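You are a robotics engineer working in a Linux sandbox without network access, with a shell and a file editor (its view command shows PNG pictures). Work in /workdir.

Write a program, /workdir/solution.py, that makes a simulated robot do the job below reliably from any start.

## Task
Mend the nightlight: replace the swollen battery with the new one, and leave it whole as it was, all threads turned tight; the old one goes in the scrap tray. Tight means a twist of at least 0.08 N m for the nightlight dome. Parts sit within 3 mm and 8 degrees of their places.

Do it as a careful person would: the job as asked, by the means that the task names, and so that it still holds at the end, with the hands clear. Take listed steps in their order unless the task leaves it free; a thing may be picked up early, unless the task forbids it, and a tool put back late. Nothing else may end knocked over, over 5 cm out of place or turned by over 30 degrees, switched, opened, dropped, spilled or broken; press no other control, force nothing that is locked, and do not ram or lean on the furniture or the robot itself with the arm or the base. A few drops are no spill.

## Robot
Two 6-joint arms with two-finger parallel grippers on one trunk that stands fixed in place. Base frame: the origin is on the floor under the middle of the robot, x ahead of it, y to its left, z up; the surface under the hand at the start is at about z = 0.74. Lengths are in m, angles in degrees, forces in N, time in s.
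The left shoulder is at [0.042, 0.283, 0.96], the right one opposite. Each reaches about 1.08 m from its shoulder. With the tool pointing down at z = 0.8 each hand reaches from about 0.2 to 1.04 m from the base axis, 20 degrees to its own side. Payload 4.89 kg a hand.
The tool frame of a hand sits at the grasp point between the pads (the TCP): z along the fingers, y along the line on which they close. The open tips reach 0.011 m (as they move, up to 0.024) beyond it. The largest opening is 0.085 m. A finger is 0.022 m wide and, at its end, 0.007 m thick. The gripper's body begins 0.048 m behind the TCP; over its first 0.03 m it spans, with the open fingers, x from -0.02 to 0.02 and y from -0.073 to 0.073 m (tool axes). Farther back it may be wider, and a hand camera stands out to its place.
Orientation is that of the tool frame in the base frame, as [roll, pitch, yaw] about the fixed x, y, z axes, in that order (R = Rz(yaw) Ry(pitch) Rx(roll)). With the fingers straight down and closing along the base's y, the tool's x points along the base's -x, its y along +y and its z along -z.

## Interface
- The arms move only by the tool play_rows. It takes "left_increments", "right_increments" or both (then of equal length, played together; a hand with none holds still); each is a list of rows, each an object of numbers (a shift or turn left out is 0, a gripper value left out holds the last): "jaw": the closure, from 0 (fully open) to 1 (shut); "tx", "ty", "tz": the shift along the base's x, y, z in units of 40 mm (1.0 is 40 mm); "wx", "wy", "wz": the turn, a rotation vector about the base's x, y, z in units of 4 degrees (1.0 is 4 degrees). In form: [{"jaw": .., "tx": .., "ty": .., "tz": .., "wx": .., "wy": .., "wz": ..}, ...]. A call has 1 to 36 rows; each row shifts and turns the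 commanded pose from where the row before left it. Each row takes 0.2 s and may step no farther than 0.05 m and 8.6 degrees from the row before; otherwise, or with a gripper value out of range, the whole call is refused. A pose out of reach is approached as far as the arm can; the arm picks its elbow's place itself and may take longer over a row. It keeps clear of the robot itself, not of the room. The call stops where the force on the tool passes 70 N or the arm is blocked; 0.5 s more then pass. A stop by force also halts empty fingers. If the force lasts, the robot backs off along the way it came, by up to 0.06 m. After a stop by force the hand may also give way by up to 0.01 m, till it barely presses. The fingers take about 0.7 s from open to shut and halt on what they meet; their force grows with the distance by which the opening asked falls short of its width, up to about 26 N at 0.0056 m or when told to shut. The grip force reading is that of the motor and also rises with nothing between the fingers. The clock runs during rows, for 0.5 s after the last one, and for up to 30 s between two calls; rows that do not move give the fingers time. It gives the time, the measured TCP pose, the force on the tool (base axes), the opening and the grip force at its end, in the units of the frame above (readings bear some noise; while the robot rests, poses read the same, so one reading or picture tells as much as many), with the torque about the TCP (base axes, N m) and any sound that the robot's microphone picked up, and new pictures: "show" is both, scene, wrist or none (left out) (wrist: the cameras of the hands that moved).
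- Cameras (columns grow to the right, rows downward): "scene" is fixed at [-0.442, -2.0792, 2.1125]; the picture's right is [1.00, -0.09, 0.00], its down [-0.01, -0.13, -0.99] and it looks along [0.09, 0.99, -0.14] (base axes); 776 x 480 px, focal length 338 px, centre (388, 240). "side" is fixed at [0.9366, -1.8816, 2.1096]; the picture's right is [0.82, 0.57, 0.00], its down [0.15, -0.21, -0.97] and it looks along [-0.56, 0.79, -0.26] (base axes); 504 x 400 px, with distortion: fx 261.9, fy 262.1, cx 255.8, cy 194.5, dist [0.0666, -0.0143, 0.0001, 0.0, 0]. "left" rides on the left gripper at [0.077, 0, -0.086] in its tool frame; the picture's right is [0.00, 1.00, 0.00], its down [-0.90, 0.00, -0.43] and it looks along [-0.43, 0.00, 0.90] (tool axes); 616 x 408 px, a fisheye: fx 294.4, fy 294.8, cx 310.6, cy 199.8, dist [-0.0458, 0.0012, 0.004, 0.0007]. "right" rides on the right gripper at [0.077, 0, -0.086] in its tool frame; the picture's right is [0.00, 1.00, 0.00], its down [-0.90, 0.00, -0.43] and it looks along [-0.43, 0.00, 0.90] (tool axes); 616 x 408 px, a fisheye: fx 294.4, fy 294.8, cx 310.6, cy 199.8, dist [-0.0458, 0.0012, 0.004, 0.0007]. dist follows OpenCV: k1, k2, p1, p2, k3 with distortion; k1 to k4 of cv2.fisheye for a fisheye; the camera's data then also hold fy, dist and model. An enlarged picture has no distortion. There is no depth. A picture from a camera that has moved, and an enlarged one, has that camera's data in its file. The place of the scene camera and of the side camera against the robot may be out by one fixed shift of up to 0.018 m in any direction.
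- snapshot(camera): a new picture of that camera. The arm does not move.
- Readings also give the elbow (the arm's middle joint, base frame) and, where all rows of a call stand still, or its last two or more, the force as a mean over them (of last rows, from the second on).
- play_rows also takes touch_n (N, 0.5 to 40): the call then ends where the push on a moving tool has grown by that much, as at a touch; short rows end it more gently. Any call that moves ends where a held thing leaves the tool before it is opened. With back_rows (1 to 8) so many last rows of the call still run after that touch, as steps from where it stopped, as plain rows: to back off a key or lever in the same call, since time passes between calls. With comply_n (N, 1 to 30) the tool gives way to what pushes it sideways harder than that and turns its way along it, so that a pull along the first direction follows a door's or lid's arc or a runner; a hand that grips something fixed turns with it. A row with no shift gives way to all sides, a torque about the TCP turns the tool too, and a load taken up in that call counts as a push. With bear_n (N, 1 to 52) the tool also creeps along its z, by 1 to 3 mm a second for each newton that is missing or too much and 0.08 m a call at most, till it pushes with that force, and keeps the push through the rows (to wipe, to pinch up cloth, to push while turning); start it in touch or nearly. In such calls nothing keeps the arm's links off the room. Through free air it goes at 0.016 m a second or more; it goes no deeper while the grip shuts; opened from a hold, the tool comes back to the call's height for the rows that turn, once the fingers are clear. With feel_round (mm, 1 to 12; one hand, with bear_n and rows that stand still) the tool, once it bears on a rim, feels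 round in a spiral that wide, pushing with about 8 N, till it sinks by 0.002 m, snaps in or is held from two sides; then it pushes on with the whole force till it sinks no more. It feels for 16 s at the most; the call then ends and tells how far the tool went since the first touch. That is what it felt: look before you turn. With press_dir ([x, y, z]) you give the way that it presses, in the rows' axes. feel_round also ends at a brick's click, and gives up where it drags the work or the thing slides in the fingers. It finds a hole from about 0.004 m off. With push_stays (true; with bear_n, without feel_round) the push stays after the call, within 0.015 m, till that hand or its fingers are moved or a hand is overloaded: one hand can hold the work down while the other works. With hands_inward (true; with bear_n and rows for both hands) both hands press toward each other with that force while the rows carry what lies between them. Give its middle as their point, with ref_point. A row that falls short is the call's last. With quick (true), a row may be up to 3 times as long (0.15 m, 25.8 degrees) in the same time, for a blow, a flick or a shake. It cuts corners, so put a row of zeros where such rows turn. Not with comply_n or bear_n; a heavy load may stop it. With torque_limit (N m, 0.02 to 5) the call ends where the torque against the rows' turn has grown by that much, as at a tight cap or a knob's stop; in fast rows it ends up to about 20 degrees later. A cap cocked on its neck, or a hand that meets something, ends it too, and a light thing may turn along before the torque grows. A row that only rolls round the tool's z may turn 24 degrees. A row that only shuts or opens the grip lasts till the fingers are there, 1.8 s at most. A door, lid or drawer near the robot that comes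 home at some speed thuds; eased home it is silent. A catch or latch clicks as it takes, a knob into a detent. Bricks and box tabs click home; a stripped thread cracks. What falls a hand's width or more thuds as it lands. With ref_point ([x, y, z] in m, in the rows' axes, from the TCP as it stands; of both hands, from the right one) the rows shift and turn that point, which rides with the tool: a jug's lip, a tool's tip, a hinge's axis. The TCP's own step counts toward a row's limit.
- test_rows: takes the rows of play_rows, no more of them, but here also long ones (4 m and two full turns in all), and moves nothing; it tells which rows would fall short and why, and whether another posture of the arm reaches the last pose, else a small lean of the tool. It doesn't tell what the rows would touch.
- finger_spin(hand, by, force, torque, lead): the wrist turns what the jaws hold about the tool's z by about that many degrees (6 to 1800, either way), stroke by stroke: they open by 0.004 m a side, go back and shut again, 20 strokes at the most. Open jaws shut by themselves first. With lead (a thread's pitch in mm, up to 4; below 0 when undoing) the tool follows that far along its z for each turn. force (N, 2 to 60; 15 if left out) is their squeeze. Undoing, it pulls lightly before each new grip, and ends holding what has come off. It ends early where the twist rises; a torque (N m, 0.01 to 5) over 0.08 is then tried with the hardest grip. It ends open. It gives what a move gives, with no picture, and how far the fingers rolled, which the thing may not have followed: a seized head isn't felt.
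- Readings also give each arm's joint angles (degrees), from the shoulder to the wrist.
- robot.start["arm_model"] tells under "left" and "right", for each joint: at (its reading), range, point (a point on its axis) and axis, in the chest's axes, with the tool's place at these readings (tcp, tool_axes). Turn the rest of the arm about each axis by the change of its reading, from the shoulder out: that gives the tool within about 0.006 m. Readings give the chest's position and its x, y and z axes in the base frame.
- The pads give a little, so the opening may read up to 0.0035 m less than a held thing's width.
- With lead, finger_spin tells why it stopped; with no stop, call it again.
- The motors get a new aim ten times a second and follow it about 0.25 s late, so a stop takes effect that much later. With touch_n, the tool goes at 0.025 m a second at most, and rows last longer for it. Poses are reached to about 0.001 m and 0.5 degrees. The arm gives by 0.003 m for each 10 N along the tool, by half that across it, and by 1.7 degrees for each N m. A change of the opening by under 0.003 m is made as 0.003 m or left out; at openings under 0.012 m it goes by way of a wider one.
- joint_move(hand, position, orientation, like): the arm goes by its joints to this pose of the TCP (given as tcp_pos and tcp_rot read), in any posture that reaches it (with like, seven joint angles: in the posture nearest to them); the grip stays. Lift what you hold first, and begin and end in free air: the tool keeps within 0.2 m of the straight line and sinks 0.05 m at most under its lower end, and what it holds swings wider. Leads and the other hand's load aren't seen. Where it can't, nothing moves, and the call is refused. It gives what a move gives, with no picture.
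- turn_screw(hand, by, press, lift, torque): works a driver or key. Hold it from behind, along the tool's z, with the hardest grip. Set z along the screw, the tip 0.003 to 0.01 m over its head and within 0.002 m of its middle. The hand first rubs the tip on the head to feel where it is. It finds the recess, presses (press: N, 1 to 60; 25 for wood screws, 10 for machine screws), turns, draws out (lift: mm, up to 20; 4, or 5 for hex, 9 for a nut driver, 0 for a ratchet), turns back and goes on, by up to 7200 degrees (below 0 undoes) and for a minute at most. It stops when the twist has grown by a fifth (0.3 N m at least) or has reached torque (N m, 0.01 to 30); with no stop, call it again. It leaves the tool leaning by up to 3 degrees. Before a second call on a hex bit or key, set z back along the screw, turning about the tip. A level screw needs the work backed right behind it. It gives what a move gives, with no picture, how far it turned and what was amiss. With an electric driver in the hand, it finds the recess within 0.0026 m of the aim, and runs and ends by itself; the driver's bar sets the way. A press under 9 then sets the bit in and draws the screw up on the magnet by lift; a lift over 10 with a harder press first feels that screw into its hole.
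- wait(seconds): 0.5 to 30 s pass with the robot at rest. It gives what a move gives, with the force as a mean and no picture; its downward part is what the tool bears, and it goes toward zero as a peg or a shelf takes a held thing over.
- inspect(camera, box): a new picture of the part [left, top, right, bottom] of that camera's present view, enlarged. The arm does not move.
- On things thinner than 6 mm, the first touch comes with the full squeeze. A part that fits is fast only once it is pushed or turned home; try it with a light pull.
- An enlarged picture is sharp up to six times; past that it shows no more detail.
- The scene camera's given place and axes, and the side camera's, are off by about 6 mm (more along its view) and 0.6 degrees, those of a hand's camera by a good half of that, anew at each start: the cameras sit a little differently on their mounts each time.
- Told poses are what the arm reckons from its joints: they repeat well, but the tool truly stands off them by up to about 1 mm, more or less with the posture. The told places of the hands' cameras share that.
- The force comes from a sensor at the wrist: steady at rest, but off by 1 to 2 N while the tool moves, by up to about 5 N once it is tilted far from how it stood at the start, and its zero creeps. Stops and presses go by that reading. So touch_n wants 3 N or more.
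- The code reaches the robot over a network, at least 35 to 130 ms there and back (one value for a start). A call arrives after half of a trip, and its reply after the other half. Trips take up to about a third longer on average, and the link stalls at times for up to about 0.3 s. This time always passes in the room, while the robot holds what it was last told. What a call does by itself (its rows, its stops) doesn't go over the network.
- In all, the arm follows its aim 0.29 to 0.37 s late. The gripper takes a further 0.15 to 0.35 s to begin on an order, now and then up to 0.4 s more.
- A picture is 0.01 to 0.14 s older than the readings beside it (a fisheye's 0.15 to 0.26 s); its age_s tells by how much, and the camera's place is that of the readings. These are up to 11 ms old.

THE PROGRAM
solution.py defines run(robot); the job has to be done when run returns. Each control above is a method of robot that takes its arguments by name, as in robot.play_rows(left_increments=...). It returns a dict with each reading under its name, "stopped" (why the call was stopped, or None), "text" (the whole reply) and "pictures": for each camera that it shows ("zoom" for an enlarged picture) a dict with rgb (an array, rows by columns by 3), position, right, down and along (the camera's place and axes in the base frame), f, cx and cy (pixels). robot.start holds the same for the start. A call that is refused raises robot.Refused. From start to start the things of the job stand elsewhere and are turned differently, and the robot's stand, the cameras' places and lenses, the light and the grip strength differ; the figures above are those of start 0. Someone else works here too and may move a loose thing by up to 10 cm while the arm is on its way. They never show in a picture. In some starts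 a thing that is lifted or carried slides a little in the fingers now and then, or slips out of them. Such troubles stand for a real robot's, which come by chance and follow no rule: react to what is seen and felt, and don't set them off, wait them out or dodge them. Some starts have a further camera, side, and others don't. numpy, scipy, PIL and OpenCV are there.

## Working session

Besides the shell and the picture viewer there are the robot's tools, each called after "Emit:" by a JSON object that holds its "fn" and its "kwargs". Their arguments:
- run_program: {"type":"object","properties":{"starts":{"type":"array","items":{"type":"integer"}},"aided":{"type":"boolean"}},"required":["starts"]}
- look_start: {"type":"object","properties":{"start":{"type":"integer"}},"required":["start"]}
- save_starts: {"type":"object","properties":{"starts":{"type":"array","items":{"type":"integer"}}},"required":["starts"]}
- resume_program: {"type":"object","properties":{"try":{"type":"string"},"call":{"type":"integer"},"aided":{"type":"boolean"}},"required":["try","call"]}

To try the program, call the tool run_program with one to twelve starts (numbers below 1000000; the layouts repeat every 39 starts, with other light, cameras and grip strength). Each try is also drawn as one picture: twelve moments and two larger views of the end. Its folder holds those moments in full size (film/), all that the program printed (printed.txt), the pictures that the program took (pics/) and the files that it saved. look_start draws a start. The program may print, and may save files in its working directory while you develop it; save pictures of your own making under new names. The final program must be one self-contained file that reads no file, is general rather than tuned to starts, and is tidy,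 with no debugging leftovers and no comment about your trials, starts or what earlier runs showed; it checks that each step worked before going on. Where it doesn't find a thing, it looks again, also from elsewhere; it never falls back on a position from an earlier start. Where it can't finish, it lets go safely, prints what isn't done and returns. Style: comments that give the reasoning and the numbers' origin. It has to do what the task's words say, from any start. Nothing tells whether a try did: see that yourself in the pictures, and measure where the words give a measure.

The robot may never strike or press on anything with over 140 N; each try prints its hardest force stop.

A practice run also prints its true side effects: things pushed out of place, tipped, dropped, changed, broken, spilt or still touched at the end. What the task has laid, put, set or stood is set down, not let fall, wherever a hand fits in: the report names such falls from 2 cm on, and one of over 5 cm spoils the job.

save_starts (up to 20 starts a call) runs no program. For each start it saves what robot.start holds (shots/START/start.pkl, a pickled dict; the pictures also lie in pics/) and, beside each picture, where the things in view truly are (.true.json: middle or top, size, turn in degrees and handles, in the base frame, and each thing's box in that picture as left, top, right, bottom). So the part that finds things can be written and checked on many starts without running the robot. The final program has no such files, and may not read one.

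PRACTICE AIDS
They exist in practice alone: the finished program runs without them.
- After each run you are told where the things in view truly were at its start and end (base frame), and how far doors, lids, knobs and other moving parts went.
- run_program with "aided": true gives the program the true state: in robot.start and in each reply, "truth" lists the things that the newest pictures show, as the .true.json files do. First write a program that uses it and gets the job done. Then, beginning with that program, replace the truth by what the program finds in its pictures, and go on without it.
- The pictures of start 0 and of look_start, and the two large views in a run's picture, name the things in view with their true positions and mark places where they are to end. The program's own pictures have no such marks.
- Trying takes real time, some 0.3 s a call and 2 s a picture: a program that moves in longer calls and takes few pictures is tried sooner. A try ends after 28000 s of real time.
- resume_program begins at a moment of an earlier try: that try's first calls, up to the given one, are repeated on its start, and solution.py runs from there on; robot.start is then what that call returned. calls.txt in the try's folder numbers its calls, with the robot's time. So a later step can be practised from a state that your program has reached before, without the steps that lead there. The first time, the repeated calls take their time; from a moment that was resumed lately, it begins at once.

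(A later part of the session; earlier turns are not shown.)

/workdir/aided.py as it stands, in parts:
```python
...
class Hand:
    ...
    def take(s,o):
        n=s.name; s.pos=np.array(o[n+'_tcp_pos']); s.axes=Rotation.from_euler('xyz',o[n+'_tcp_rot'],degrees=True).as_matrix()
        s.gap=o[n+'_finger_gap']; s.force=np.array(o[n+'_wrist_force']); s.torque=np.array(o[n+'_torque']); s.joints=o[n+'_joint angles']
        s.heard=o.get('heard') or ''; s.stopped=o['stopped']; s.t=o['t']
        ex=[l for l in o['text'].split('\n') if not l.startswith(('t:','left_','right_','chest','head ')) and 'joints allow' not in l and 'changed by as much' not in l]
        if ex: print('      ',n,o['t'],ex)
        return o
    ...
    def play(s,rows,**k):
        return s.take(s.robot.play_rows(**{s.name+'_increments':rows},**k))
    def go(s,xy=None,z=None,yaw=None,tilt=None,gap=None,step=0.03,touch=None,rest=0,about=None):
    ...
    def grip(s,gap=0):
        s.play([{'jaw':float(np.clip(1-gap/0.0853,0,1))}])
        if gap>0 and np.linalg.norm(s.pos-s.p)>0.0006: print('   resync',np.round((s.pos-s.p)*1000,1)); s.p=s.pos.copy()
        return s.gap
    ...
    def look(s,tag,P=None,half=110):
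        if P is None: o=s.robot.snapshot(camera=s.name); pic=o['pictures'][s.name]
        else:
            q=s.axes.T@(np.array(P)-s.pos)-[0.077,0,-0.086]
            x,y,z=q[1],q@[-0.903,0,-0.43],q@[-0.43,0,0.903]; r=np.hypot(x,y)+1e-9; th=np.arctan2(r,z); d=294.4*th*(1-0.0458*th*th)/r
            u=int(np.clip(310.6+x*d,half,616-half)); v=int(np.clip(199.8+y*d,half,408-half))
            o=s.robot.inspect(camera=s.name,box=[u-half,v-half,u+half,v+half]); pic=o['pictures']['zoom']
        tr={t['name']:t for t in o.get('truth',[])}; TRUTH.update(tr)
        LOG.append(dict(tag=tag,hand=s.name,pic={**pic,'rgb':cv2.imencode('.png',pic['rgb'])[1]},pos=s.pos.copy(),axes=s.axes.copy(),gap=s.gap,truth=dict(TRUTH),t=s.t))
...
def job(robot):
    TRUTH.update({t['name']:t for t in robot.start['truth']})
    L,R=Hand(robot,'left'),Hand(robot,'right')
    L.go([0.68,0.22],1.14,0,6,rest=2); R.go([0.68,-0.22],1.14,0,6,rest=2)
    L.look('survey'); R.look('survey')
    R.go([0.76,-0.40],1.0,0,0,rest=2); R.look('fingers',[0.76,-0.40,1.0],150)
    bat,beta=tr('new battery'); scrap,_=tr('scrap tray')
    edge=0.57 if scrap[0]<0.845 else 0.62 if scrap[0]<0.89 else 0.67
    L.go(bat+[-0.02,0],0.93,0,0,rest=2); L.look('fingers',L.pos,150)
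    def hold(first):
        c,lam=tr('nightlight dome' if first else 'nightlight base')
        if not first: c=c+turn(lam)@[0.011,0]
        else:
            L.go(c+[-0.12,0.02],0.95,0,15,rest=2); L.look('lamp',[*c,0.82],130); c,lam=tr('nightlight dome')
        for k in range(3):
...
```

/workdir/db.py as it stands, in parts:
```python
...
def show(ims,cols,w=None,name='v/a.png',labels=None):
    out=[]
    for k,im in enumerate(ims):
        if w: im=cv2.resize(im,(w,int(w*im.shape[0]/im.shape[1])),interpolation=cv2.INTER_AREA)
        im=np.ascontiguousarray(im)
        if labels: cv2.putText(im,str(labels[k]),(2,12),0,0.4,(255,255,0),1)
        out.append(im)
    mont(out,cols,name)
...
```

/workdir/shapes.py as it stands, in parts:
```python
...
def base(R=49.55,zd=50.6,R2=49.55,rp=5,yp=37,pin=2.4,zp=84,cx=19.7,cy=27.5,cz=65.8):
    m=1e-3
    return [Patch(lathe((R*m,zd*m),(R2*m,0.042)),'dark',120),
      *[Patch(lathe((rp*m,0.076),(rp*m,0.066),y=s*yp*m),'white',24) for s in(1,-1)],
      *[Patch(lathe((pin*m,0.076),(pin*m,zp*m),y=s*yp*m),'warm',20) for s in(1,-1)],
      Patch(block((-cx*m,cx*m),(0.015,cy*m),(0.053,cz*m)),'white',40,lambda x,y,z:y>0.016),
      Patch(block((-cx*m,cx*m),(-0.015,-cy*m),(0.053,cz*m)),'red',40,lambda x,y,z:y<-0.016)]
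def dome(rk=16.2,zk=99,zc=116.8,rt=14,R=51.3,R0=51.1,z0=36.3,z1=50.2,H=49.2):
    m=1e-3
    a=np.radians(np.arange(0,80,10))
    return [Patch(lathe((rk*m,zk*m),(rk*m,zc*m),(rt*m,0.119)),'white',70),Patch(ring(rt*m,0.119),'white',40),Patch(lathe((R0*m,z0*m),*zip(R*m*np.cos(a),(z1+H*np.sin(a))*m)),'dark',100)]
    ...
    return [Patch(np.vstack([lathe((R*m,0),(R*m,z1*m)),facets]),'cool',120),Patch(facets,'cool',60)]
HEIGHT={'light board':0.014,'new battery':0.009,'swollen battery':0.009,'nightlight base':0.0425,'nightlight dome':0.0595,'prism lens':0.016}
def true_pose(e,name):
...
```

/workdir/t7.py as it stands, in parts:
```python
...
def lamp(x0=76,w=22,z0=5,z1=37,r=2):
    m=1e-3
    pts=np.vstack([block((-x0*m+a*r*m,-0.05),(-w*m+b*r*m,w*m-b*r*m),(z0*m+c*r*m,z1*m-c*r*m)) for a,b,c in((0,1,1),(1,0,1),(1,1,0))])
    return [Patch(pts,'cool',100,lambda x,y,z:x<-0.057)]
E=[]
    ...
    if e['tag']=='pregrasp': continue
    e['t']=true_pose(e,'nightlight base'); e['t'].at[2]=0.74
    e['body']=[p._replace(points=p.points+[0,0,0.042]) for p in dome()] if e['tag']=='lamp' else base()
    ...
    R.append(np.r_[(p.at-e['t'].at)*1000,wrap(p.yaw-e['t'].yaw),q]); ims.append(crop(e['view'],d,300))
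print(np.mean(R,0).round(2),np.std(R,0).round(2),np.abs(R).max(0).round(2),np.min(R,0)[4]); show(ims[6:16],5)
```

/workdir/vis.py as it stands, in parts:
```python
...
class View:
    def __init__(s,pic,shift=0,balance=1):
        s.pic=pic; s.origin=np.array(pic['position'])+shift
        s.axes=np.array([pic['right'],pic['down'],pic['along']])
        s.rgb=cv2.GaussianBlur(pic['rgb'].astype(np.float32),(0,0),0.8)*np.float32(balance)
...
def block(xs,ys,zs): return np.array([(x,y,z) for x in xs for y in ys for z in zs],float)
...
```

View /workdir/v/a.png

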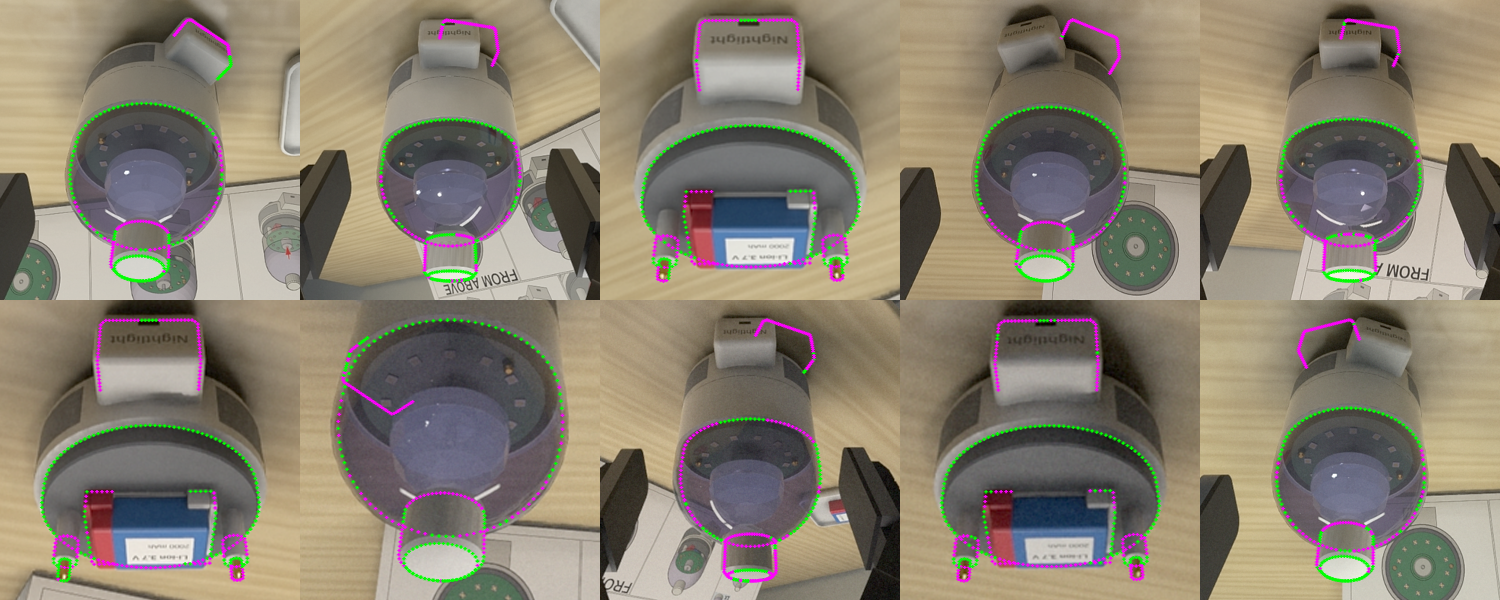

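```bash
cd /workdir && python3 - <<'EOF'
s=open('t7.py').read()
s=s.replace("return [Patch(pts,'cool',100,lambda x,y,z:x<-0.057)]","return [Patch(pts,'white',80,lambda x,y,z:x<-0.057),Patch(block((-x1*m,-0.05),(-w1*m,w1*m),(z1*m,)),'white',50,lambda x,y,z:x<-0.057)]").replace("r=2):","r=2,x1=75,w1=21):").replace("r=2)\n","r=2,x1=75,w1=21)\n")
s=s.replace("show(ims[6:16],5)","show(ims[6:16],5); print(np.round(R,1)[:,3])")
open('t7.py','w').write(s)
EOF
python3 t7.py
```

```text
{'x0': 76, 'w': 22, 'z0': 3, 'z1': 29.5, 'r': 2.5, 'x1': 76.0, 'w1': 21.5} 0.47764527476171953
[ 0.45 -0.09  0.14  0.34  0.63] [0.9  0.64 0.54 0.68 0.06] [2.23 1.69 1.6  3.14 0.77] 0.44482758620689655
[-0.1  0.  -0.6 -0.9 -0.5 -0.4  0.5  0.5  0.1  0.5  0.5  0.5  0.5  3.1
  0.6  1.5  1.2  0.3  1.2  0.8  0.4  0.3  0.4  0.3  0.4  0.   0.5  0.2
  0.1 -0.1 -0.2  0.6  0.5 -0.3  0.1  0.2  0.9 -0.5 -0.3]
```

View /workdir/v/a.png

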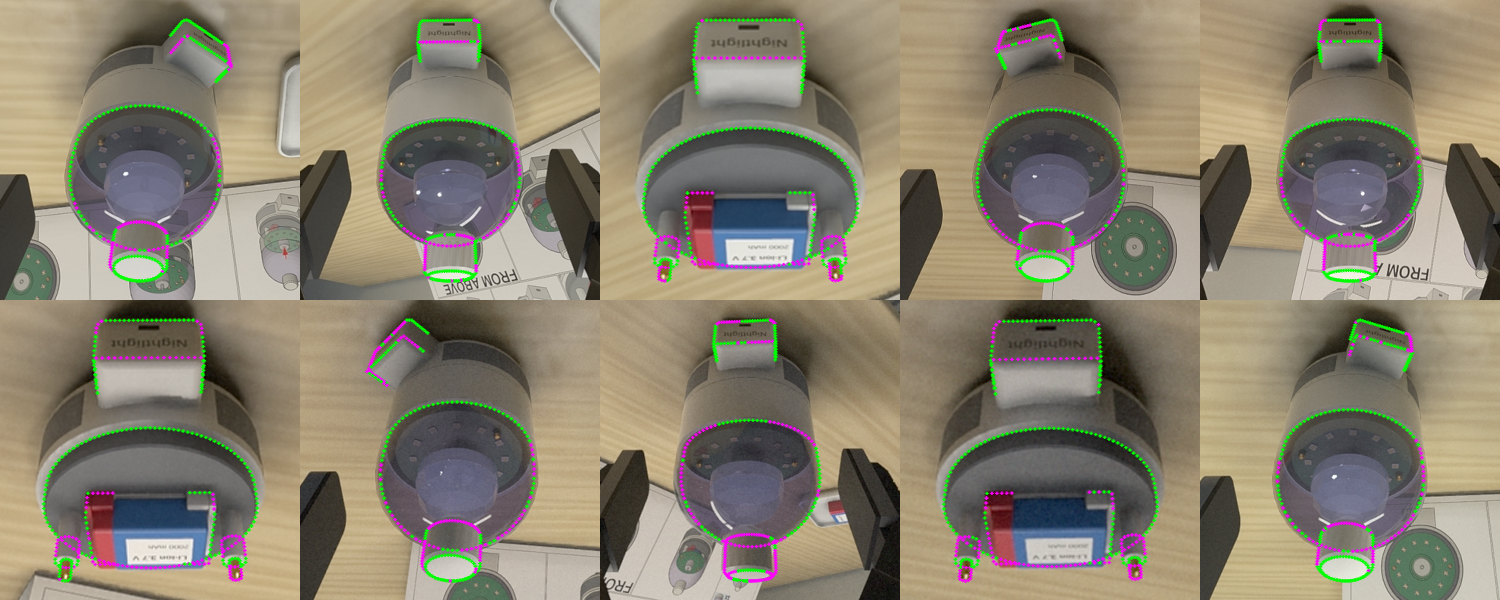

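```bash
cd /workdir && grep -rh "lies on the row" runs/0*/printed.txt | head -2 | cut -c1-400; cat > main.py <<'EOF'
"""Mend the nightlight: swap its swollen battery for the new one and close it up again.

The left hand holds the loose lamp by the block on its base and slides it to where both arms reach it.
The right hand unscrews the dome, lifts off lens and light board, and lays the old battery in the scrap
tray.  The left hand snaps in the new battery, the right hand builds the lamp up again and turns the
dome tight, and the lamp is slid back.  Every thing is found by fitting its outline to a hand camera's
picture.  Lengths are in m, angles in degrees, forces in N.
"""
from collections import namedtuple

import cv2
import numpy as np
from scipy.spatial.transform import Rotation

TABLE = 0.74        # height of the work surface, from the robot's description
FULL_GAP = 0.0853   # what the open fingers read
UP = np.array([0.0, 0.0, 1.0])
# The upright axes that the arms swing about, from the arm model.  With the tool pointing down a hand
# gets 0.92 from its axis at table height, and 0.86 at the height to which the dome is lifted.
SWING_AXIS = {'left': np.array([0.06, 0.42]), 'right': np.array([0.06, -0.42])}


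class GiveUp(Exception):
    """A step could not be done."""


class Dropped(Exception):
    """The held part has left the fingers."""


# ---------------------------------------------------------------------------------------- geometry

def about_z(yaw):
    return Rotation.from_euler('z', yaw, degrees=True).as_matrix()


def wrap(angle):
    return (angle + 180) % 360 - 180


def apart(a, b):
    """Distance on the table, for single points or arrays of them."""
    return np.linalg.norm(np.asarray(a)[..., :2] - np.asarray(b)[..., :2], axis=-1)


def off_line(points, start, end):
    """Distance on the table from the straight stretch between start and end."""
    way = end[:2] - start[:2]
    share = np.clip((points - start[:2]) @ way / max(way @ way, 1e-9), 0, 1)
    return apart(points, start[:2] + share[..., None] * way)


def turn_between(old, new):
    """The rotation vector, in base axes, that takes one set of axes to another."""
    return Rotation.from_matrix(new @ old.T).as_rotvec(degrees=True)


def tool_axes(yaw, tilt):
    """Fingers down, the camera on the side away from `yaw`, the tips swung toward `yaw` by `tilt`."""
    return Rotation.from_euler('ZY', [yaw, -tilt], degrees=True).as_matrix() @ np.diag([-1.0, 1.0, -1.0])


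def yaw_and_tilt(axes):
    yaw = np.degrees(np.arctan2(-axes[0, 1], axes[1, 1]))
    return yaw, np.degrees(np.arcsin(np.clip(axes[:, 2] @ about_z(yaw)[:, 0], -1, 1)))


class Pose:
    """A place and a set of axes.  A thing's own origin is the middle of its underside."""

    def __init__(self, at, axes=None, yaw=0.0):
        self.at = np.array(at, float)
        self.axes = about_z(yaw) if axes is None else axes

    def __matmul__(self, other):
        return Pose(self.place(other.at), self.axes @ other.axes)

    def inverse(self):
        return Pose(-self.at @ self.axes, self.axes.T)

    def place(self, points):
        return np.asarray(points) @ self.axes.T + self.at

    def nudged(self, step):
        """Shifted by step[:3] and turned by step[3:], both in base axes."""
        return Pose(self.at + step[:3], Rotation.from_rotvec(step[3:], degrees=True).as_matrix() @ self.axes)

    def raised(self, height):
        return Pose(self.at + height * UP, self.axes)

    @property
    def yaw(self):
        a = self.axes
        return np.degrees(np.arctan2(a[1, 0] - a[0, 1], a[0, 0] + a[1, 1]))

    @property
    def lean(self):
        return np.degrees(np.arccos(np.clip(self.axes[2, 2], -1, 1)))


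# ------------------------------------------------------------------------- what the things look like

# A patch is a convex piece of a thing.  Its outline shows as a step in `hue`, a mix of red, green and
# blue that is larger inside than outside.  Mixes that add up to zero ignore shadows.  `count` spots are
# spread round the outline, and `shown` leaves out those where it merges with the rest of the thing.
Patch = namedtuple('Patch', 'points hue count shown', defaults=[None])
DARK, WHITE, PALE = (-1 / 3, -1 / 3, -1 / 3), (0, 0, 1), (1, 0, 0)
RED, GREEN, BLUE, BRASS, LILAC = (1, -1, 0), (-1, 1, 0), (-1, 0, 1), (1, 0, -1), (-0.3, -0.7, 1)


def lathe(*profile, y=0.0, sides=48):
    """Points on the rings (radius, height) of a round body."""
    a = np.linspace(0, 2 * np.pi, sides, endpoint=False)
    return np.vstack([np.c_[r * np.cos(a), y + r * np.sin(a), np.full(sides, z)] for r, z in profile])


def box(xs, ys, zs):
    return np.array([(x, y, z) for x in xs for y in ys for z in zs], float)


def both(half):
    return -half, half


def rounded(half_x, half_y, radius, zs):
    """A box with rounded upright edges."""
    corner = lathe((radius, 0), sides=16)
    return np.vstack([corner + middle for middle in box(both(half_x - radius), both(half_y - radius), zs)])


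def pad_shape(side):
    """An open finger's pad in tool axes: 22 by 37 mm, its tip 11 mm past the TCP and rounded by 5 mm.
    Only the tip and the inner face stand out against the table."""
    tip = [(s * (0.006 + 0.005 * np.cos(a)), 0.006 + 0.005 * np.sin(a))
           for s in both(1) for a in np.linspace(0, np.pi / 2, 5)]
    points = [(x, side * (FULL_GAP / 2 + depth), z)
              for x, z in tip + [(0.011, -0.0263), (-0.011, -0.0263)] for depth in (0, 0.0064)]
    return Patch(np.array(points), DARK, 200, lambda x, y, z: (z > 0.003) | (abs(y) < FULL_GAP / 2 + 0.002))


def dome_shape(height):
    """The white knob, and the purple shell above the skirt."""
    a = np.radians(np.arange(0, 80, 10))
    shell = lathe((0.0511, 0.0363), *zip(0.0513 * np.cos(a), 0.0502 + 0.0492 * np.sin(a)))
    knob = lathe((0.0162, 0.099), (0.0162, 0.1168), (0.014, 0.119))
    return [Patch(points + height * UP, hue, count)
            for points, hue, count in ((knob, WHITE, 70), (lathe((0.014, 0.119)), WHITE, 40), (shell, DARK, 100))]


# All sizes were measured in pictures rectified to the height of each feature.  The lamp's own axes have
# the block toward -x and the red end of the cradle, and so of a battery, toward -y.
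PADS = [pad_shape(1), pad_shape(-1)]
BLOCK_SHAPE = [Patch(box((-0.0755, -0.05), both(0.0215), zs), WHITE, count, lambda x, y, z: x < -0.057)
               for zs, count in (((0.004, 0.029), 80), ((0.0295,), 50))]
BASE_SHAPE = [
    Patch(lathe((0.0496, 0.042), (0.0496, 0.0506)), DARK, 120),                                    # deck
    *[Patch(lathe((0.005, 0.066), (0.005, 0.076), y=y), WHITE, 24) for y in both(0.037)],          # posts
    *[Patch(lathe((0.0024, 0.076), (0.0024, 0.084), y=y), BRASS, 20) for y in both(0.037)],        # pins
    *[Patch(box(both(0.0197), (end * 0.015, end * 0.0275), (0.053, 0.0658)), hue, 40,              # cradle
            lambda x, y, z: abs(y) > 0.016) for end, hue in ((1, WHITE), (-1, RED))]]
BOARD_SHAPE = [
    Patch(lathe((0.044, 0.001), (0.044, 0.003)), GREEN, 120),
    *[Patch(box((0.0298, 0.0346), both(0.0024), (0.004,)) @ about_z(a).T, PALE, 12)                # LEDs
      for a in range(15, 360, 30)],
    *[Patch(lathe((0.003, 0.003), y=y), RED, 16) for y in both(0.037)]]                            # holes
FACETS = lathe((0.0273, 0.0083), (0.025, 0.0188), (0.0198, 0.026), (0.01, 0.0287), sides=12)
LENS_SHAPE = [Patch(np.vstack([lathe((0.0272, 0), (0.0272, 0.0083)), FACETS]), LILAC, 120),
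              Patch(FACETS, LILAC, 60)]
NEW_SHAPE = [
    Patch(box(both(0.0106), (-0.0106, 0.0184), (0.0185,)), PALE, 80),                              # label
    Patch(box(both(0.0166), (-0.0165, 0.0244), (0.001, 0.0176)), BLUE, 80),
    Patch(box(both(0.0166), (-0.0244, -0.0165), (0.001, 0.0176)), RED, 40)]
OLD_BODY = rounded(0.0168, 0.0205, 0.004, (0.002, 0.0168)) + [0, 0.004, 0]
OLD_SHAPE = [
    Patch(box(both(0.0106), (-0.0106, 0.0184), (0.0185,)), PALE, 60),                              # label
    Patch(OLD_BODY, (-1, 0.5, 0), 80),                                       # less red than wood or tray
    Patch(box(both(0.0166), (-0.0244, -0.0165), (0.001, 0.0176)), RED, 60)]
TRAY_SHAPE = [Patch(rounded(0.055, 0.06, 0.01, (0.003, 0.013)), RED, 160)]

# fit: the share of the outline that must lie on edges to count as found.  span: its yaw repeats beyond
# this many degrees either way.  radius and top bound it.
Thing = namedtuple('Thing', 'name shape fit span radius top')
LAMP = Thing('nightlight', dome_shape(0.042) + BLOCK_SHAPE, 0.38, 180, 0.054, 0.161)
BASE = Thing('lamp base', BASE_SHAPE, 0.42, 180, 0.054, 0.085)
TRAY = Thing('scrap tray', TRAY_SHAPE, 0.45, 90, 0.08, 0.013)

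# width: what the shut fingers read on it; opening leaves them 11 mm or more a side.  grip: the TCP's
# height over its underside, so that the tips end 2 to 4 mm above what it stands on or has below the
# grip.  turns: the hand's yaws against its own that give this grip, the usual one first.  seat: the
# height of its underside in the lamp.
Part = namedtuple('Part', Thing._fields + ('width', 'opening', 'grip', 'turns', 'seat'))
ROUND = (0, 30, -30, 60, -60, 90)
DOME = Part('dome', dome_shape(0), 0.38, 0, 0.054, 0.119, 0.032, 0.060, 0.1235, ROUND, 0.042)
LENS = Part('lens', LENS_SHAPE, 0.38, 15, 0.028, 0.032, 0.054, 0.078, 0.0212, ROUND, 0.095)
BOARD = Part('light board', BOARD_SHAPE, 0.5, 90, 0.044, 0.028, 0.024, 0.048, 0.028, ROUND, 0.076)
OLD = Part('swollen battery', OLD_SHAPE, 0.38, 180, 0.03, 0.018, 0.034, 0.056, 0.0275, (90, -90), 0.053)
NEW = Part('new battery', NEW_SHAPE, 0.5, 180, 0.03, 0.018, 0.034, 0.056, 0.0275, (-90, 90), 0.053)

TRAY_FLOOR = 0.004      # of both trays, over the table
PITCH = 0.004           # the dome's thread is one turn long, so a loose dome stands this much higher
TIGHT = 0.2             # N m: 2.5 times what the task asks, and under a third of what the thread bears
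SNAP_FORCE = 25         # battery and board click home at 16 to 19 N
# For pressing a part home from above: the fingers' opening, and the TCP's height over its underside when
# the tips (24 mm ahead of it) meet the battery's top, or the board on either side of its motor.
PRESS = {NEW.name: (0.0, 0.043), BOARD.name: (0.030, 0.027)}


# -------------------------------------------------------------------------------------------- seeing

class View:
    """A picture and the camera that took it."""

    def __init__(self, picture, mount_error):
        self.camera = picture
        self.origin = np.array(picture['position']) + mount_error
        self.axes = np.array([picture['right'], picture['down'], picture['along']])
        self.rgb = cv2.GaussianBlur(np.float32(picture['rgb']), (0, 0), 0.8)    # evens out the grain

    def flat(self, points):
        seen = (points - self.origin) @ self.axes.T
        return seen[..., :2] / np.maximum(seen[..., 2:], 1e-3)

    def pixels(self, points):
        camera, flat = self.camera, self.flat(points)
        if camera.get('model') == 'fisheye':
            r = np.linalg.norm(flat, axis=-1, keepdims=True) + 1e-9
            angle = np.arctan(r)
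            flat = flat / r * angle * np.polyval([*camera['dist'][::-1], 1], angle ** 2)
        return flat * [camera['f'], camera.get('fy', camera['f'])] + [camera['cx'], camera['cy']]

    def scale(self, point):
        """Pixels to the metre at that point."""
        return self.camera['f'] / np.linalg.norm(point - self.origin)

    def colours(self, pixels):
        """Colours at a table of pixels; NaN outside the picture."""
        return cv2.remap(self.rgb, np.float32(pixels), None, cv2.INTER_LINEAR,
                         borderMode=cv2.BORDER_CONSTANT, borderValue=(np.nan,) * 3)


def outline(view, shape, pose):
    """Spots on a shape's outline as this view sees it, their outward normals in the picture, and hues."""
    spots, ahead, hues = [], [], []
    for patch in shape:
        flat = np.float32(view.flat(pose.place(patch.points)))
        hull = cv2.convexHull(flat, returnPoints=False)[:, 0]
        hull = np.r_[hull, hull[0]]
        run = np.r_[0, np.cumsum(np.linalg.norm(np.diff(flat[hull], axis=0), axis=1))]
        where = (np.arange(patch.count) + 0.5) / patch.count * run[-1]
        here, there = (np.transpose([np.interp(w, run, c) for c in patch.points[hull].T])
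                       for w in (where, where + run[-1] / 500))
        keep = patch.shown(*here.T) if patch.shown else np.ones(patch.count, bool)
        spots.append(here[keep])
        ahead.append(there[keep])
        hues += [patch.hue] * keep.sum()
    spots = np.vstack(spots)
    along = view.pixels(pose.place(np.vstack(ahead))) - view.pixels(pose.place(spots))
    along /= np.linalg.norm(along, axis=1, keepdims=True) + 1e-12
    return spots, np.c_[along[:, 1], -along[:, 0]], np.float32(hues)


def contrast(inner, outer, hues):
    """The step in hue against the local brightness; the 12 grey levels damp the grain of dark places."""
    return np.nan_to_num(((inner - outer) * hues).sum(-1) / ((inner + outer).mean(-1) / 2 + 12))


def scan(view, shape, pose, reach, grain, turns=(0,), rises=(0,), every=1):
    """The best of a grid of poses round `pose`, judged by the contrast across the outline."""
    line = np.arange(-int(reach / grain), int(reach / grain) + 1) * grain
    shifts = box(line, line, rises)
    shifts = shifts[apart(shifts, (0, 0)) <= reach + 1e-6]
    best_score, best = -np.inf, pose
    for turn in turns:
        turned = pose.nudged([0, 0, 0, 0, 0, turn])
        spots, normals, hues = (a[::every] for a in outline(view, shape, turned))
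        across = normals * 0.8 * grain * view.scale(pose.at)
        pixels = view.pixels(turned.place(spots) + shifts[:, None])
        # tanh lets a whole faint outline outvote a few glaring edges.
        score = np.tanh(contrast(view.colours(pixels - across), view.colours(pixels + across), hues) / 0.3).mean(1)
        if score.max() > best_score:
            best_score, best = score.max(), Pose(turned.at + shifts[score.argmax()], turned.axes)
    return best


def nearest_edges(view, pixels, normals, hues, window):
    """For each pixel the offset of the steepest fall in hue along its normal, and a weight (0: none)."""
    offsets = np.arange(-int(2 * window) - 4, int(2 * window) + 5) / 2
    colours = view.colours(pixels[:, None] + normals[:, None] * offsets[:, None])
    fall = np.nan_to_num(((colours[:, :-6] - colours[:, 6:]) * hues[:, None]).sum(-1))     # over 3 pixels
    rows, peak = np.arange(len(fall)), fall.argmax(1)
    k = np.clip(peak, 1, fall.shape[1] - 2)
    before, top, after = fall[rows, k - 1], fall[rows, k], fall[rows, k + 1]
    offset = offsets[k + 3] + (before - after) / np.minimum(before - 2 * top + after, -1e-6) / 4
    strength = contrast(colours[rows, k], colours[rows, k + 6], hues)
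    found = (k == peak) & (strength > 0.08)     # wood grain and noise stay under that
    return offset * found, np.minimum(strength / 0.24, 1) * found


def refine(view, shape, pose, prior, spread):
    """Least squares of the outline on the picture's edges, in a narrowing window.  `spread` is how far
    each of the six freedoms may stray from `prior`.  Gives the pose and the share that lies on edges."""
    spread = np.array(spread)
    free, scale = np.flatnonzero(spread), view.scale(pose.at)
    for window in (0.003, 0.002, 0.0015, 0.001, 0.0007, 0.0007):
        window = max(2.0, window * scale)
        spots, normals, hues = outline(view, shape, pose)
        pixels = view.pixels(pose.place(spots))
        offset, weight = nearest_edges(view, pixels, normals, hues, window)
        slopes = np.transpose([((view.pixels(pose.nudged(step / 100).place(spots)) - pixels) * normals).sum(1) * 100
                               for step in np.diag(spread)[free]])
        astray = np.r_[pose.at - prior.at, turn_between(prior.axes, pose.axes)][free] / spread[free]
        change = np.zeros(len(free))
        for soft in (window, window / 2, window / 4):   # edges of other things lose their say
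            say = weight / (1 + ((offset - slopes @ change) / soft) ** 2) ** 2
            change = np.linalg.solve(slopes.T @ (slopes * say[:, None]) + np.eye(len(free)),
                                     slopes.T @ (say * offset) - astray)
        pose = pose.nudged(change @ np.diag(spread)[free])
    return pose, np.mean((weight > 0) & (abs(offset - slopes @ change) < max(1.0, 0.0005 * scale)))


def locate(view, thing, guess, reach, span):
    """Find a thing within `reach` and `span` of a guess.  Gives its pose and how well that fits."""
    turns = np.arange(-(span // 3), span // 3 + 1) * 3
    pose = scan(view, thing.shape, guess, reach, max(0.003, reach / 60), turns[abs(turns) % 15 == 0], every=3)
    pose = scan(view, thing.shape, Pose(pose.at, guess.axes), 0.008, 0.0016, turns)
    loose, fit = refine(view, thing.shape, pose, pose, (0.01, 0.01, 0.005, 5, 5, 5))
    if abs(loose.at[2] - guess.at[2]) < 0.002 and np.linalg.norm(turn_between(guess.axes, loose.axes)[:2]) < 2:
        # It stands as high and as level as expected, and knowing so steadies the fit.
        level = guess.nudged([*(loose.at - guess.at)[:2], 0, 0, 0, wrap(loose.yaw - guess.yaw)])
        return refine(view, thing.shape, level, level, (0.01, 0.01, 0.0005, 0, 0, 5))
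    return loose, fit


class Floor:
    """The bare part of the table, as a map with 5 mm cells."""
    CELL = 0.005

    def __init__(self, views, lamp):
        self.cells = np.stack(np.meshgrid(np.arange(0.4, 1.1, self.CELL), np.arange(-0.75, 0.6, self.CELL),
                                          indexing='ij'), -1)
        bare = apart(self.cells, lamp.at) < 0.09    # the lamp with its block will be slid off this
        for view in views:      # tall things hide other cells from each camera, so one sighting will do
            rgb = np.nan_to_num(view.colours(view.pixels(np.insert(self.cells, 2, TABLE, axis=-1))))
            light = rgb.mean(-1) + 1
            # Against its brightness, the wood's red exceeds its blue by 0.45 and its green by 0.15.
            wood = (abs(rgb @ BRASS / light - 0.5) < 0.3) & (abs(rgb @ RED / light - 0.15) < 0.2)
            if wood.any():      # brown things on the floor lie in far deeper shade
                bare |= wood & (light > 0.55 * np.median(light[wood]))
        bare = cv2.medianBlur(np.uint8(bare), 3)
        self.room = cv2.distanceTransform(np.pad(bare, 1), cv2.DIST_L2, 5)[1:-1, 1:-1] * self.CELL

    def room_at(self, points):
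        """How far these points are from the table's edge and from what stands on it."""
        index = np.rint((points - self.cells[0, 0]) / self.CELL).astype(int)
        return self.room[tuple(np.clip(index[..., k], 0, self.room.shape[k] - 1) for k in (0, 1))]

    def work_place(self, lamp):
        """Where both hands reach the lamp, on a clear slide from where it stands."""
        cells = self.cells
        slide = np.min([self.room_at(cells + share * (lamp.at[:2] - cells)) for share in np.linspace(0, 1, 12)], 0)
        good = ((apart(cells, SWING_AXIS['right']) < 0.84) & (apart(cells, SWING_AXIS['left']) < 0.86)
                & (slide > BASE.radius + 0.006) & (self.room > 0.085))
        if not good.any():
            raise GiveUp('no room to work on the lamp')
        # Room round it catches a part that slips; a place to the left leaves the right side for parts.
        merit = np.where(good, np.minimum(self.room, 0.14) - 0.4 * abs(cells[..., 1] - 0.04), -np.inf)
        return Pose([*cells.reshape(-1, 2)[merit.argmax()], TABLE], yaw=WORK_YAW)

    def parking(self, work, tray):
        """Places for the three parts, as near the lamp and with as much room to spare as can be had."""
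        cells = self.cells
        from_holder = off_line(cells, work.at, work.place([-0.4, 0, 0]))
        for spare in np.arange(0.05, -0.001, -0.01):
            # 0.16 keeps the open hand (0.073 a side, its camera 0.1) off the lamp, the dome, the other hand.
            free = ((apart(cells, SWING_AXIS['right']) < 0.86 - spare) & (from_holder > 0.16 + spare)
                    & (cells[..., 1] < work.at[1]))
            spots = {}
            for part in (BOARD, LENS, DOME):
                good = free & (self.room > max(part.radius, 0.046) + 0.008 + spare / 3)
                for other in [*spots.values(), *[tray] * (part is DOME)]:
                    if part is DOME:    # it is tall, so it also stays off the ways to the others
                        good &= (apart(cells, other.at) > 0.16 + spare / 3) & (off_line(cells, work.at, other.at) > 0.135)
                    else:
                        good &= apart(cells, other.at) > 0.105 + spare / 3
                if not good.any():
                    break
                spots[part.name] = Pose([*cells[good][apart(cells[good], work.at).argmin()], TABLE], work.axes)
            else:
                return spots
        raise GiveUp('no room on the table for the parts')


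# -------------------------------------------------------------------------------------------- moving

WORK_YAW = -10          # the block points between the arms, a little toward the left one, which holds it
# The left hand's hold on the block, in the lamp's axes.  Tilted by 35 degrees the hand clears both the
# table and the dome.
HOLD_AT, HOLD_TILT, BLOCK_WIDTH = (-0.072, 0, 0.027), 35, 0.044
HOVER = 0.05            # from this far over its grip a part shows whole between the open fingers


class Hand:
    """One arm.  Rows are steps from the commanded pose, which the robot doesn't tell, so `aim` tracks it."""

    def __init__(self, robot, name):
        self.robot, self.name = robot, name
        self.part = None                # what it holds,
        self.held = None                # and that part's pose in tool axes
        self.mount_error = np.zeros(3)  # of the camera, in tool axes
        self.snapped = False
        self.read(robot.start)
        self.sync()

    def read(self, reply):
        key = self.name + '_'
        self.pose = Pose(reply[key + 'tcp_pos'], Rotation.from_euler('xyz', reply[key + 'tcp_rot'], degrees=True).as_matrix())
        self.gap, self.force = reply[key + 'finger_gap'], np.array(reply[key + 'wrist_force'])
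        self.joints, self.stopped = reply[key + 'joint angles'], reply['stopped'] or ''
        self.snapped |= 'snap' in (reply.get('heard') or '')

    def sync(self):
        """Take the measured pose as the commanded one, as the robot does after most stops."""
        self.aim = self.pose
        yaw, self.tilt = yaw_and_tilt(self.aim.axes)
        # The first and the last joint tell which of the equal yaws the wrist is wound to.
        wound = (self.joints[0] - self.joints[6]) * (1 if self.name == 'right' else -1)
        self.yaw = wound + wrap(yaw - wound)

    def play(self, rows, **options):
        self.read(self.robot.play_rows(**{self.name + '_increments': rows}, **options))
        if self.part and ('left the tool' in self.stopped or self.gap < self.part.width - 0.005):
            self.sync()
            self.part = None
            raise Dropped

    def wrist_yaw(self, yaw, at):
        """The equal of `yaw` that the wrist (175 degrees either way) has over `at`, and how far it is wound."""
        dx, dy = at[:2] - SWING_AXIS[self.name]
        heading = np.degrees(np.arctan2(dy, dx))
        return heading + wrap(yaw - heading), abs(wrap(yaw - heading))

    def move(self, at, yaw, tilt, step, extra_rows=(), **options):
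        """One straight move at `step` a row.  Tells whether it ran to its end."""
        start = self.aim
        # A row may turn 8.6 degrees; slow moves turn slowly too.
        count = int(np.ceil(max(np.linalg.norm(at - start.at) / step, 1,
                                np.hypot(yaw - self.yaw, tilt - self.tilt) / min(7, 400 * step))))
        axes, rows = start.axes, []
        for share in np.arange(1, count + 1) / count:
            last, axes = axes, tool_axes(self.yaw + share * (yaw - self.yaw), self.tilt + share * (tilt - self.tilt))
            row = np.r_[(at - start.at) / count / 0.04, turn_between(last, axes) / 4]
            rows.append(dict(zip(('tx', 'ty', 'tz', 'wx', 'wy', 'wz'), row.tolist())))
        rows += extra_rows
        for first in range(0, len(rows), 36):
            self.play(rows[first:first + 36], **options)
            if self.stopped:
                break
        if self.stopped or np.linalg.norm(self.pose.at - at) > 0.008:   # 0.008: more than any load here bends it
            self.sync()
            return False
        self.aim, self.yaw, self.tilt = Pose(at, axes), yaw, tilt
        return True

    def go(self, at=None, yaw=None, tilt=None, step=0.03, settle=False):
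        """A move through free air.  To settle is to come to rest, for a picture or a fine step."""
        at = self.aim.at if at is None else np.array(at, float)
        yaw, tilt = self.yaw if yaw is None else yaw, self.tilt if tilt is None else tilt
        for _ in range(3):
            if self.move(at, yaw, tilt, step, [{}] * 2 * settle):
                # The arm follows to 0.3 mm and 0.3 degrees; more means that the tracked aim has strayed.
                if not settle or (np.linalg.norm(self.pose.at - at) < 0.0006
                                  and np.linalg.norm(turn_between(self.aim.axes, self.pose.axes)) < 0.7):
                    return
                self.sync()
            elif 'force' in self.stopped:
                raise GiveUp(f'the {self.name} hand met something')
        if np.linalg.norm(self.pose.at - at) > 0.003:
            raise GiveUp(f'the {self.name} hand cannot reach {np.round(at, 2)}')

    def go_to_height(self, z, **options):
        self.go([*self.aim.at[:2], z], **options)

    def feel(self, at, force=4, step=0.005):
        """A move that ends at a touch.  Tells whether it arrived untouched."""
        return self.move(np.array(at, float), self.yaw, self.tilt, step, touch_n=force)

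    def feel_to_height(self, z, **options):
        return self.feel([*self.aim.at[:2], z], **options)

    def set_gap(self, gap):
        self.play([{'jaw': float(np.clip(1 - gap / FULL_GAP, 0, 1))}])

    def shut_on(self, width):
        """Shut the fingers; tells whether what they met is that wide."""
        self.set_gap(0)
        return abs(self.gap - width) < 0.003

    def release(self, gap):
        self.part = None
        self.set_gap(gap)

    def bear(self, force, **options):
        """Push along the fingers, then ease off: the aim has crept on by 0.5 mm for each newton."""
        self.play([{}] * 4, bear_n=force, **options)
        for _ in range(3):
            if self.force[2] < 3:
                break
            self.play([{'tz': float(self.force[2]) * 0.0005 / 0.04 / 2}] * 2)
        self.sync()

    def spin(self, by, **options):
        """Turn the dome by its knob.  Tells why that ended."""
        self.read(self.robot.finger_spin(hand=self.name, by=by, force=25, lead=float(np.sign(by)) * PITCH * 1000, **options))
        self.sync()
        return self.stopped

    def look(self, at=None, radius=0.0):
        """A picture: the whole view, or enlarged to take in `radius` round the point `at`."""
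        error = self.pose.axes @ self.mount_error
        if at is None:
            return View(self.robot.snapshot(camera=self.name)['pictures'][self.name], error)
        # The camera rides on the tool, so its place and axes in the first picture hold for aiming the box.
        first = View(self.robot.start['pictures'][self.name], 0)
        then = Pose(self.robot.start[self.name + '_tcp_pos'],
                    Rotation.from_euler('xyz', self.robot.start[self.name + '_tcp_rot'], degrees=True).as_matrix())
        point = (then @ self.pose.inverse()).place(at)
        size = np.array(first.rgb.shape[1::-1])
        half = int(np.clip(radius * first.scale(point), 60, size.min() / 2))
        u, v = np.clip(first.pixels(point), half, size - half).astype(int).tolist()
        reply = self.robot.inspect(camera=self.name, box=[u - half, v - half, u + half, v + half])
        return View(reply['pictures']['zoom'], error)

    def calibrate(self):
        """The camera sits some millimetres off its told place.  The open pads, whose place is known, seem
        displaced by just that much the other way."""
        side = 1 if self.name == 'left' else -1
        self.set_gap(FULL_GAP)
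        for at in ([0.62, side * 0.33, 1.0], [0.66, side * 0.25, 0.97], [0.58, side * 0.4, 0.97]):
            self.go(at, 0, 0, settle=True)      # with the table as a light background
            view = self.look(self.pose.at, 0.06)
            seen = scan(view, PADS, self.pose, 0.013, 0.0013, rises=np.arange(-12, 13) * 0.0013)
            seen, fit = refine(view, PADS, seen, seen, (0.01, 0.01, 0.01, 0, 0, 0))
            if fit > 0.75:
                self.mount_error = (self.pose.at - seen.at) @ self.pose.axes
                return
        raise GiveUp(f'the {self.name} camera does not show the fingers clearly')


# ------------------------------------------------------------------------------------------- the job

class Job:
    def __init__(self, robot):
        self.left, self.right = Hand(robot, 'left'), Hand(robot, 'right')
        self.base = self.home = self.work = self.tray = None    # poses of the lamp and the scrap tray
        self.places = {}        # where each part was last seen or left, by name
        self.spots = {}         # where the parts are parked
        self.holding = False    # whether the left hand has the block

    # --- finding

    def seat_of(self, part):
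        return self.base.raised(part.seat)

    def on_lamp(self, pose):
        return apart(pose.at, self.base.at) < BASE.radius and pose.at[2] > TABLE + 0.03

    def sight(self, hand, thing, guess, reach=0.03, span=None):
        """One enlarged picture of the place where a thing should be.  Its pose, or None."""
        view = hand.look(guess.place([0, 0, thing.top / 2]), np.hypot(thing.radius, thing.top / 3) + 0.025)
        pose, fit = locate(view, thing, guess, reach, thing.span if span is None else span)
        return pose if fit >= thing.fit else None

    def search(self, hand, thing, near):
        """Places where a lost thing may be, from high above and from several sides."""
        axis = SWING_AXIS[hand.name]
        side = 1 if hand is self.left else -1
        for back, aside, z, yaw in ((0.03, 0, 1.0, 0), (0.05, 0.1, 1.0, -60 * side), (0.15, 0.05, 1.08, 0)):
            way = near.at[:2] + [-back, side * aside] - axis
            self.travel(hand, [*(axis + way * min(1, 0.8 / np.linalg.norm(way))), z], yaw, 0)
            view = hand.look()
            tries = [locate(view, thing, Pose([*near.at[:2], TABLE + TRAY_FLOOR / 2], yaw=near.yaw), 0.24, thing.span)]
            if isinstance(thing, Part):
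                tries.append(locate(view, thing, self.seat_of(thing).raised(0.003), 0.03, thing.span))
            pose, fit = max(tries, key=lambda t: t[1])
            if fit >= thing.fit:
                yield pose

    def find(self, hand, thing, guess, viewpoint):
        """A thing's pose as seen from close by, from the hand pose that `viewpoint` gives for it."""
        leads = self.search(hand, thing, guess)
        for _ in range(8):
            self.travel(hand, *viewpoint(guess))
            pose = self.sight(hand, thing, guess)
            if pose and apart(pose.at, guess.at) < 0.012 and abs(wrap(pose.yaw - guess.yaw)) < 20:
                return pose
            guess = pose or next(leads, None)   # it stands elsewhere: look again from over there
            if guess is None:
                break
        raise GiveUp(f'the {thing.name} is not to be found')

    # --- getting about

    def tall_things(self, hand):
        """(pose, height of its top) of the lamp as far as it is built up, and of the parked dome."""
        tall, lamp_top = [], TABLE + BASE.top
        for part in (DOME, LENS, BOARD):
            pose = self.places[part.name]
            if part is not hand.part and self.on_lamp(pose):
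                lamp_top = max(lamp_top, pose.at[2] + part.top)
            elif part is DOME and part is not hand.part:
                tall.append((pose, pose.at[2] + part.top))
        return tall + [(self.base, lamp_top)]

    def heights(self, hand, points):
        """The least height of the TCP over these points.  What hangs lowest, the part or the fingertips,
        passes 10 mm over the parked parts and 14 mm over tall things that come within the hand's width."""
        floor = np.full(len(points), TABLE + LENS.top + 0.01)
        for pose, top in self.tall_things(hand):
            floor[(apart(points, pose.at) < BASE.radius + 0.078) & (floor < top + 0.014)] = top + 0.014
        return floor + (hand.held.at[2] if hand.part else 0.024)

    def travel(self, hand, at, yaw, tilt=0):
        """Up, across and down to a pose, and come to rest there."""
        yaw = hand.wrist_yaw(yaw, np.array(at))[0]
        level = max(self.heights(hand, np.linspace(hand.aim.at, at, 40)).max(), min(hand.aim.at[2], at[2]))
        if apart(hand.aim.at, at) > 0.012:
            if hand.aim.at[2] < level - 0.002:
                hand.go_to_height(level)
            if at[2] < level - 0.002 or hand.aim.at[2] > level + 0.002:
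                hand.go([*at[:2], max(level, at[2])], yaw, tilt)
        hand.go(at, yaw, tilt, settle=True)

    def carry(self, hand, target):
        """Bring the held part over `target`, as low as the way allows, so that a slip does no harm."""
        at, yaw, tilt = self.hand_pose(hand, target)
        way = np.linspace(hand.aim.at, at, 60)
        way[:, 2] = self.heights(hand, way)
        hand.go_to_height(way[0, 2], step=0.015)
        for k in np.flatnonzero(np.diff(way[:, 2])):    # climb before each tall thing, sink after it
            corner = k + (way[k + 1, 2] < way[k, 2])
            hand.go([*way[corner, :2], way[k, 2]])
            hand.go([*way[corner, :2], way[k + 1, 2]])
        hand.go(way[-1], yaw, tilt, settle=True)

    def hand_pose(self, hand, target):
        """Place, yaw and tilt of the hand that put the held part at `target`."""
        yaw, tilt = yaw_and_tilt(target.axes @ hand.held.axes.T)
        return target.at - tool_axes(yaw, tilt) @ hand.held.at, hand.wrist_yaw(yaw, target.at)[0], tilt

    def stand_by(self, hand):
        """Well up and to its own side, out of the other arm's way."""
        self.travel(hand, [0.64, 0.36 if hand is self.left else -0.42, 1.02], 0)

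    # --- the left hand's hold on the lamp

    def hold_lamp(self, thing):
        hand = self.left
        for _ in range(4):
            hand.set_gap(0.075)
            self.move_lamp_to(self.find(hand, thing, self.base, lambda p: (p.place([-0.12, 0, 0.16]), p.yaw, 25)))
            hold = self.base.place(HOLD_AT)
            hand.go(hold - 0.04 * tool_axes(self.base.yaw, HOLD_TILT)[:, 2], self.base.yaw, HOLD_TILT)
            if hand.feel(hold, force=6) and hand.shut_on(BLOCK_WIDTH):
                self.holding = True
                return
            self.let_go_of_lamp()
        raise GiveUp('the left hand gets no hold on the lamp')

    def let_go_of_lamp(self):
        hand = self.left
        hand.set_gap(0.075)
        self.holding = False
        hand.go(hand.aim.at - 0.07 * hand.aim.axes[:, 2])
        hand.go_to_height(TABLE + 0.16, tilt=25)

    def move_lamp_to(self, pose):
        """Note the lamp's new pose; what is built on it goes along."""
        pose = Pose([*pose.at[:2], TABLE], yaw=pose.yaw)
        for name, place in self.places.items():
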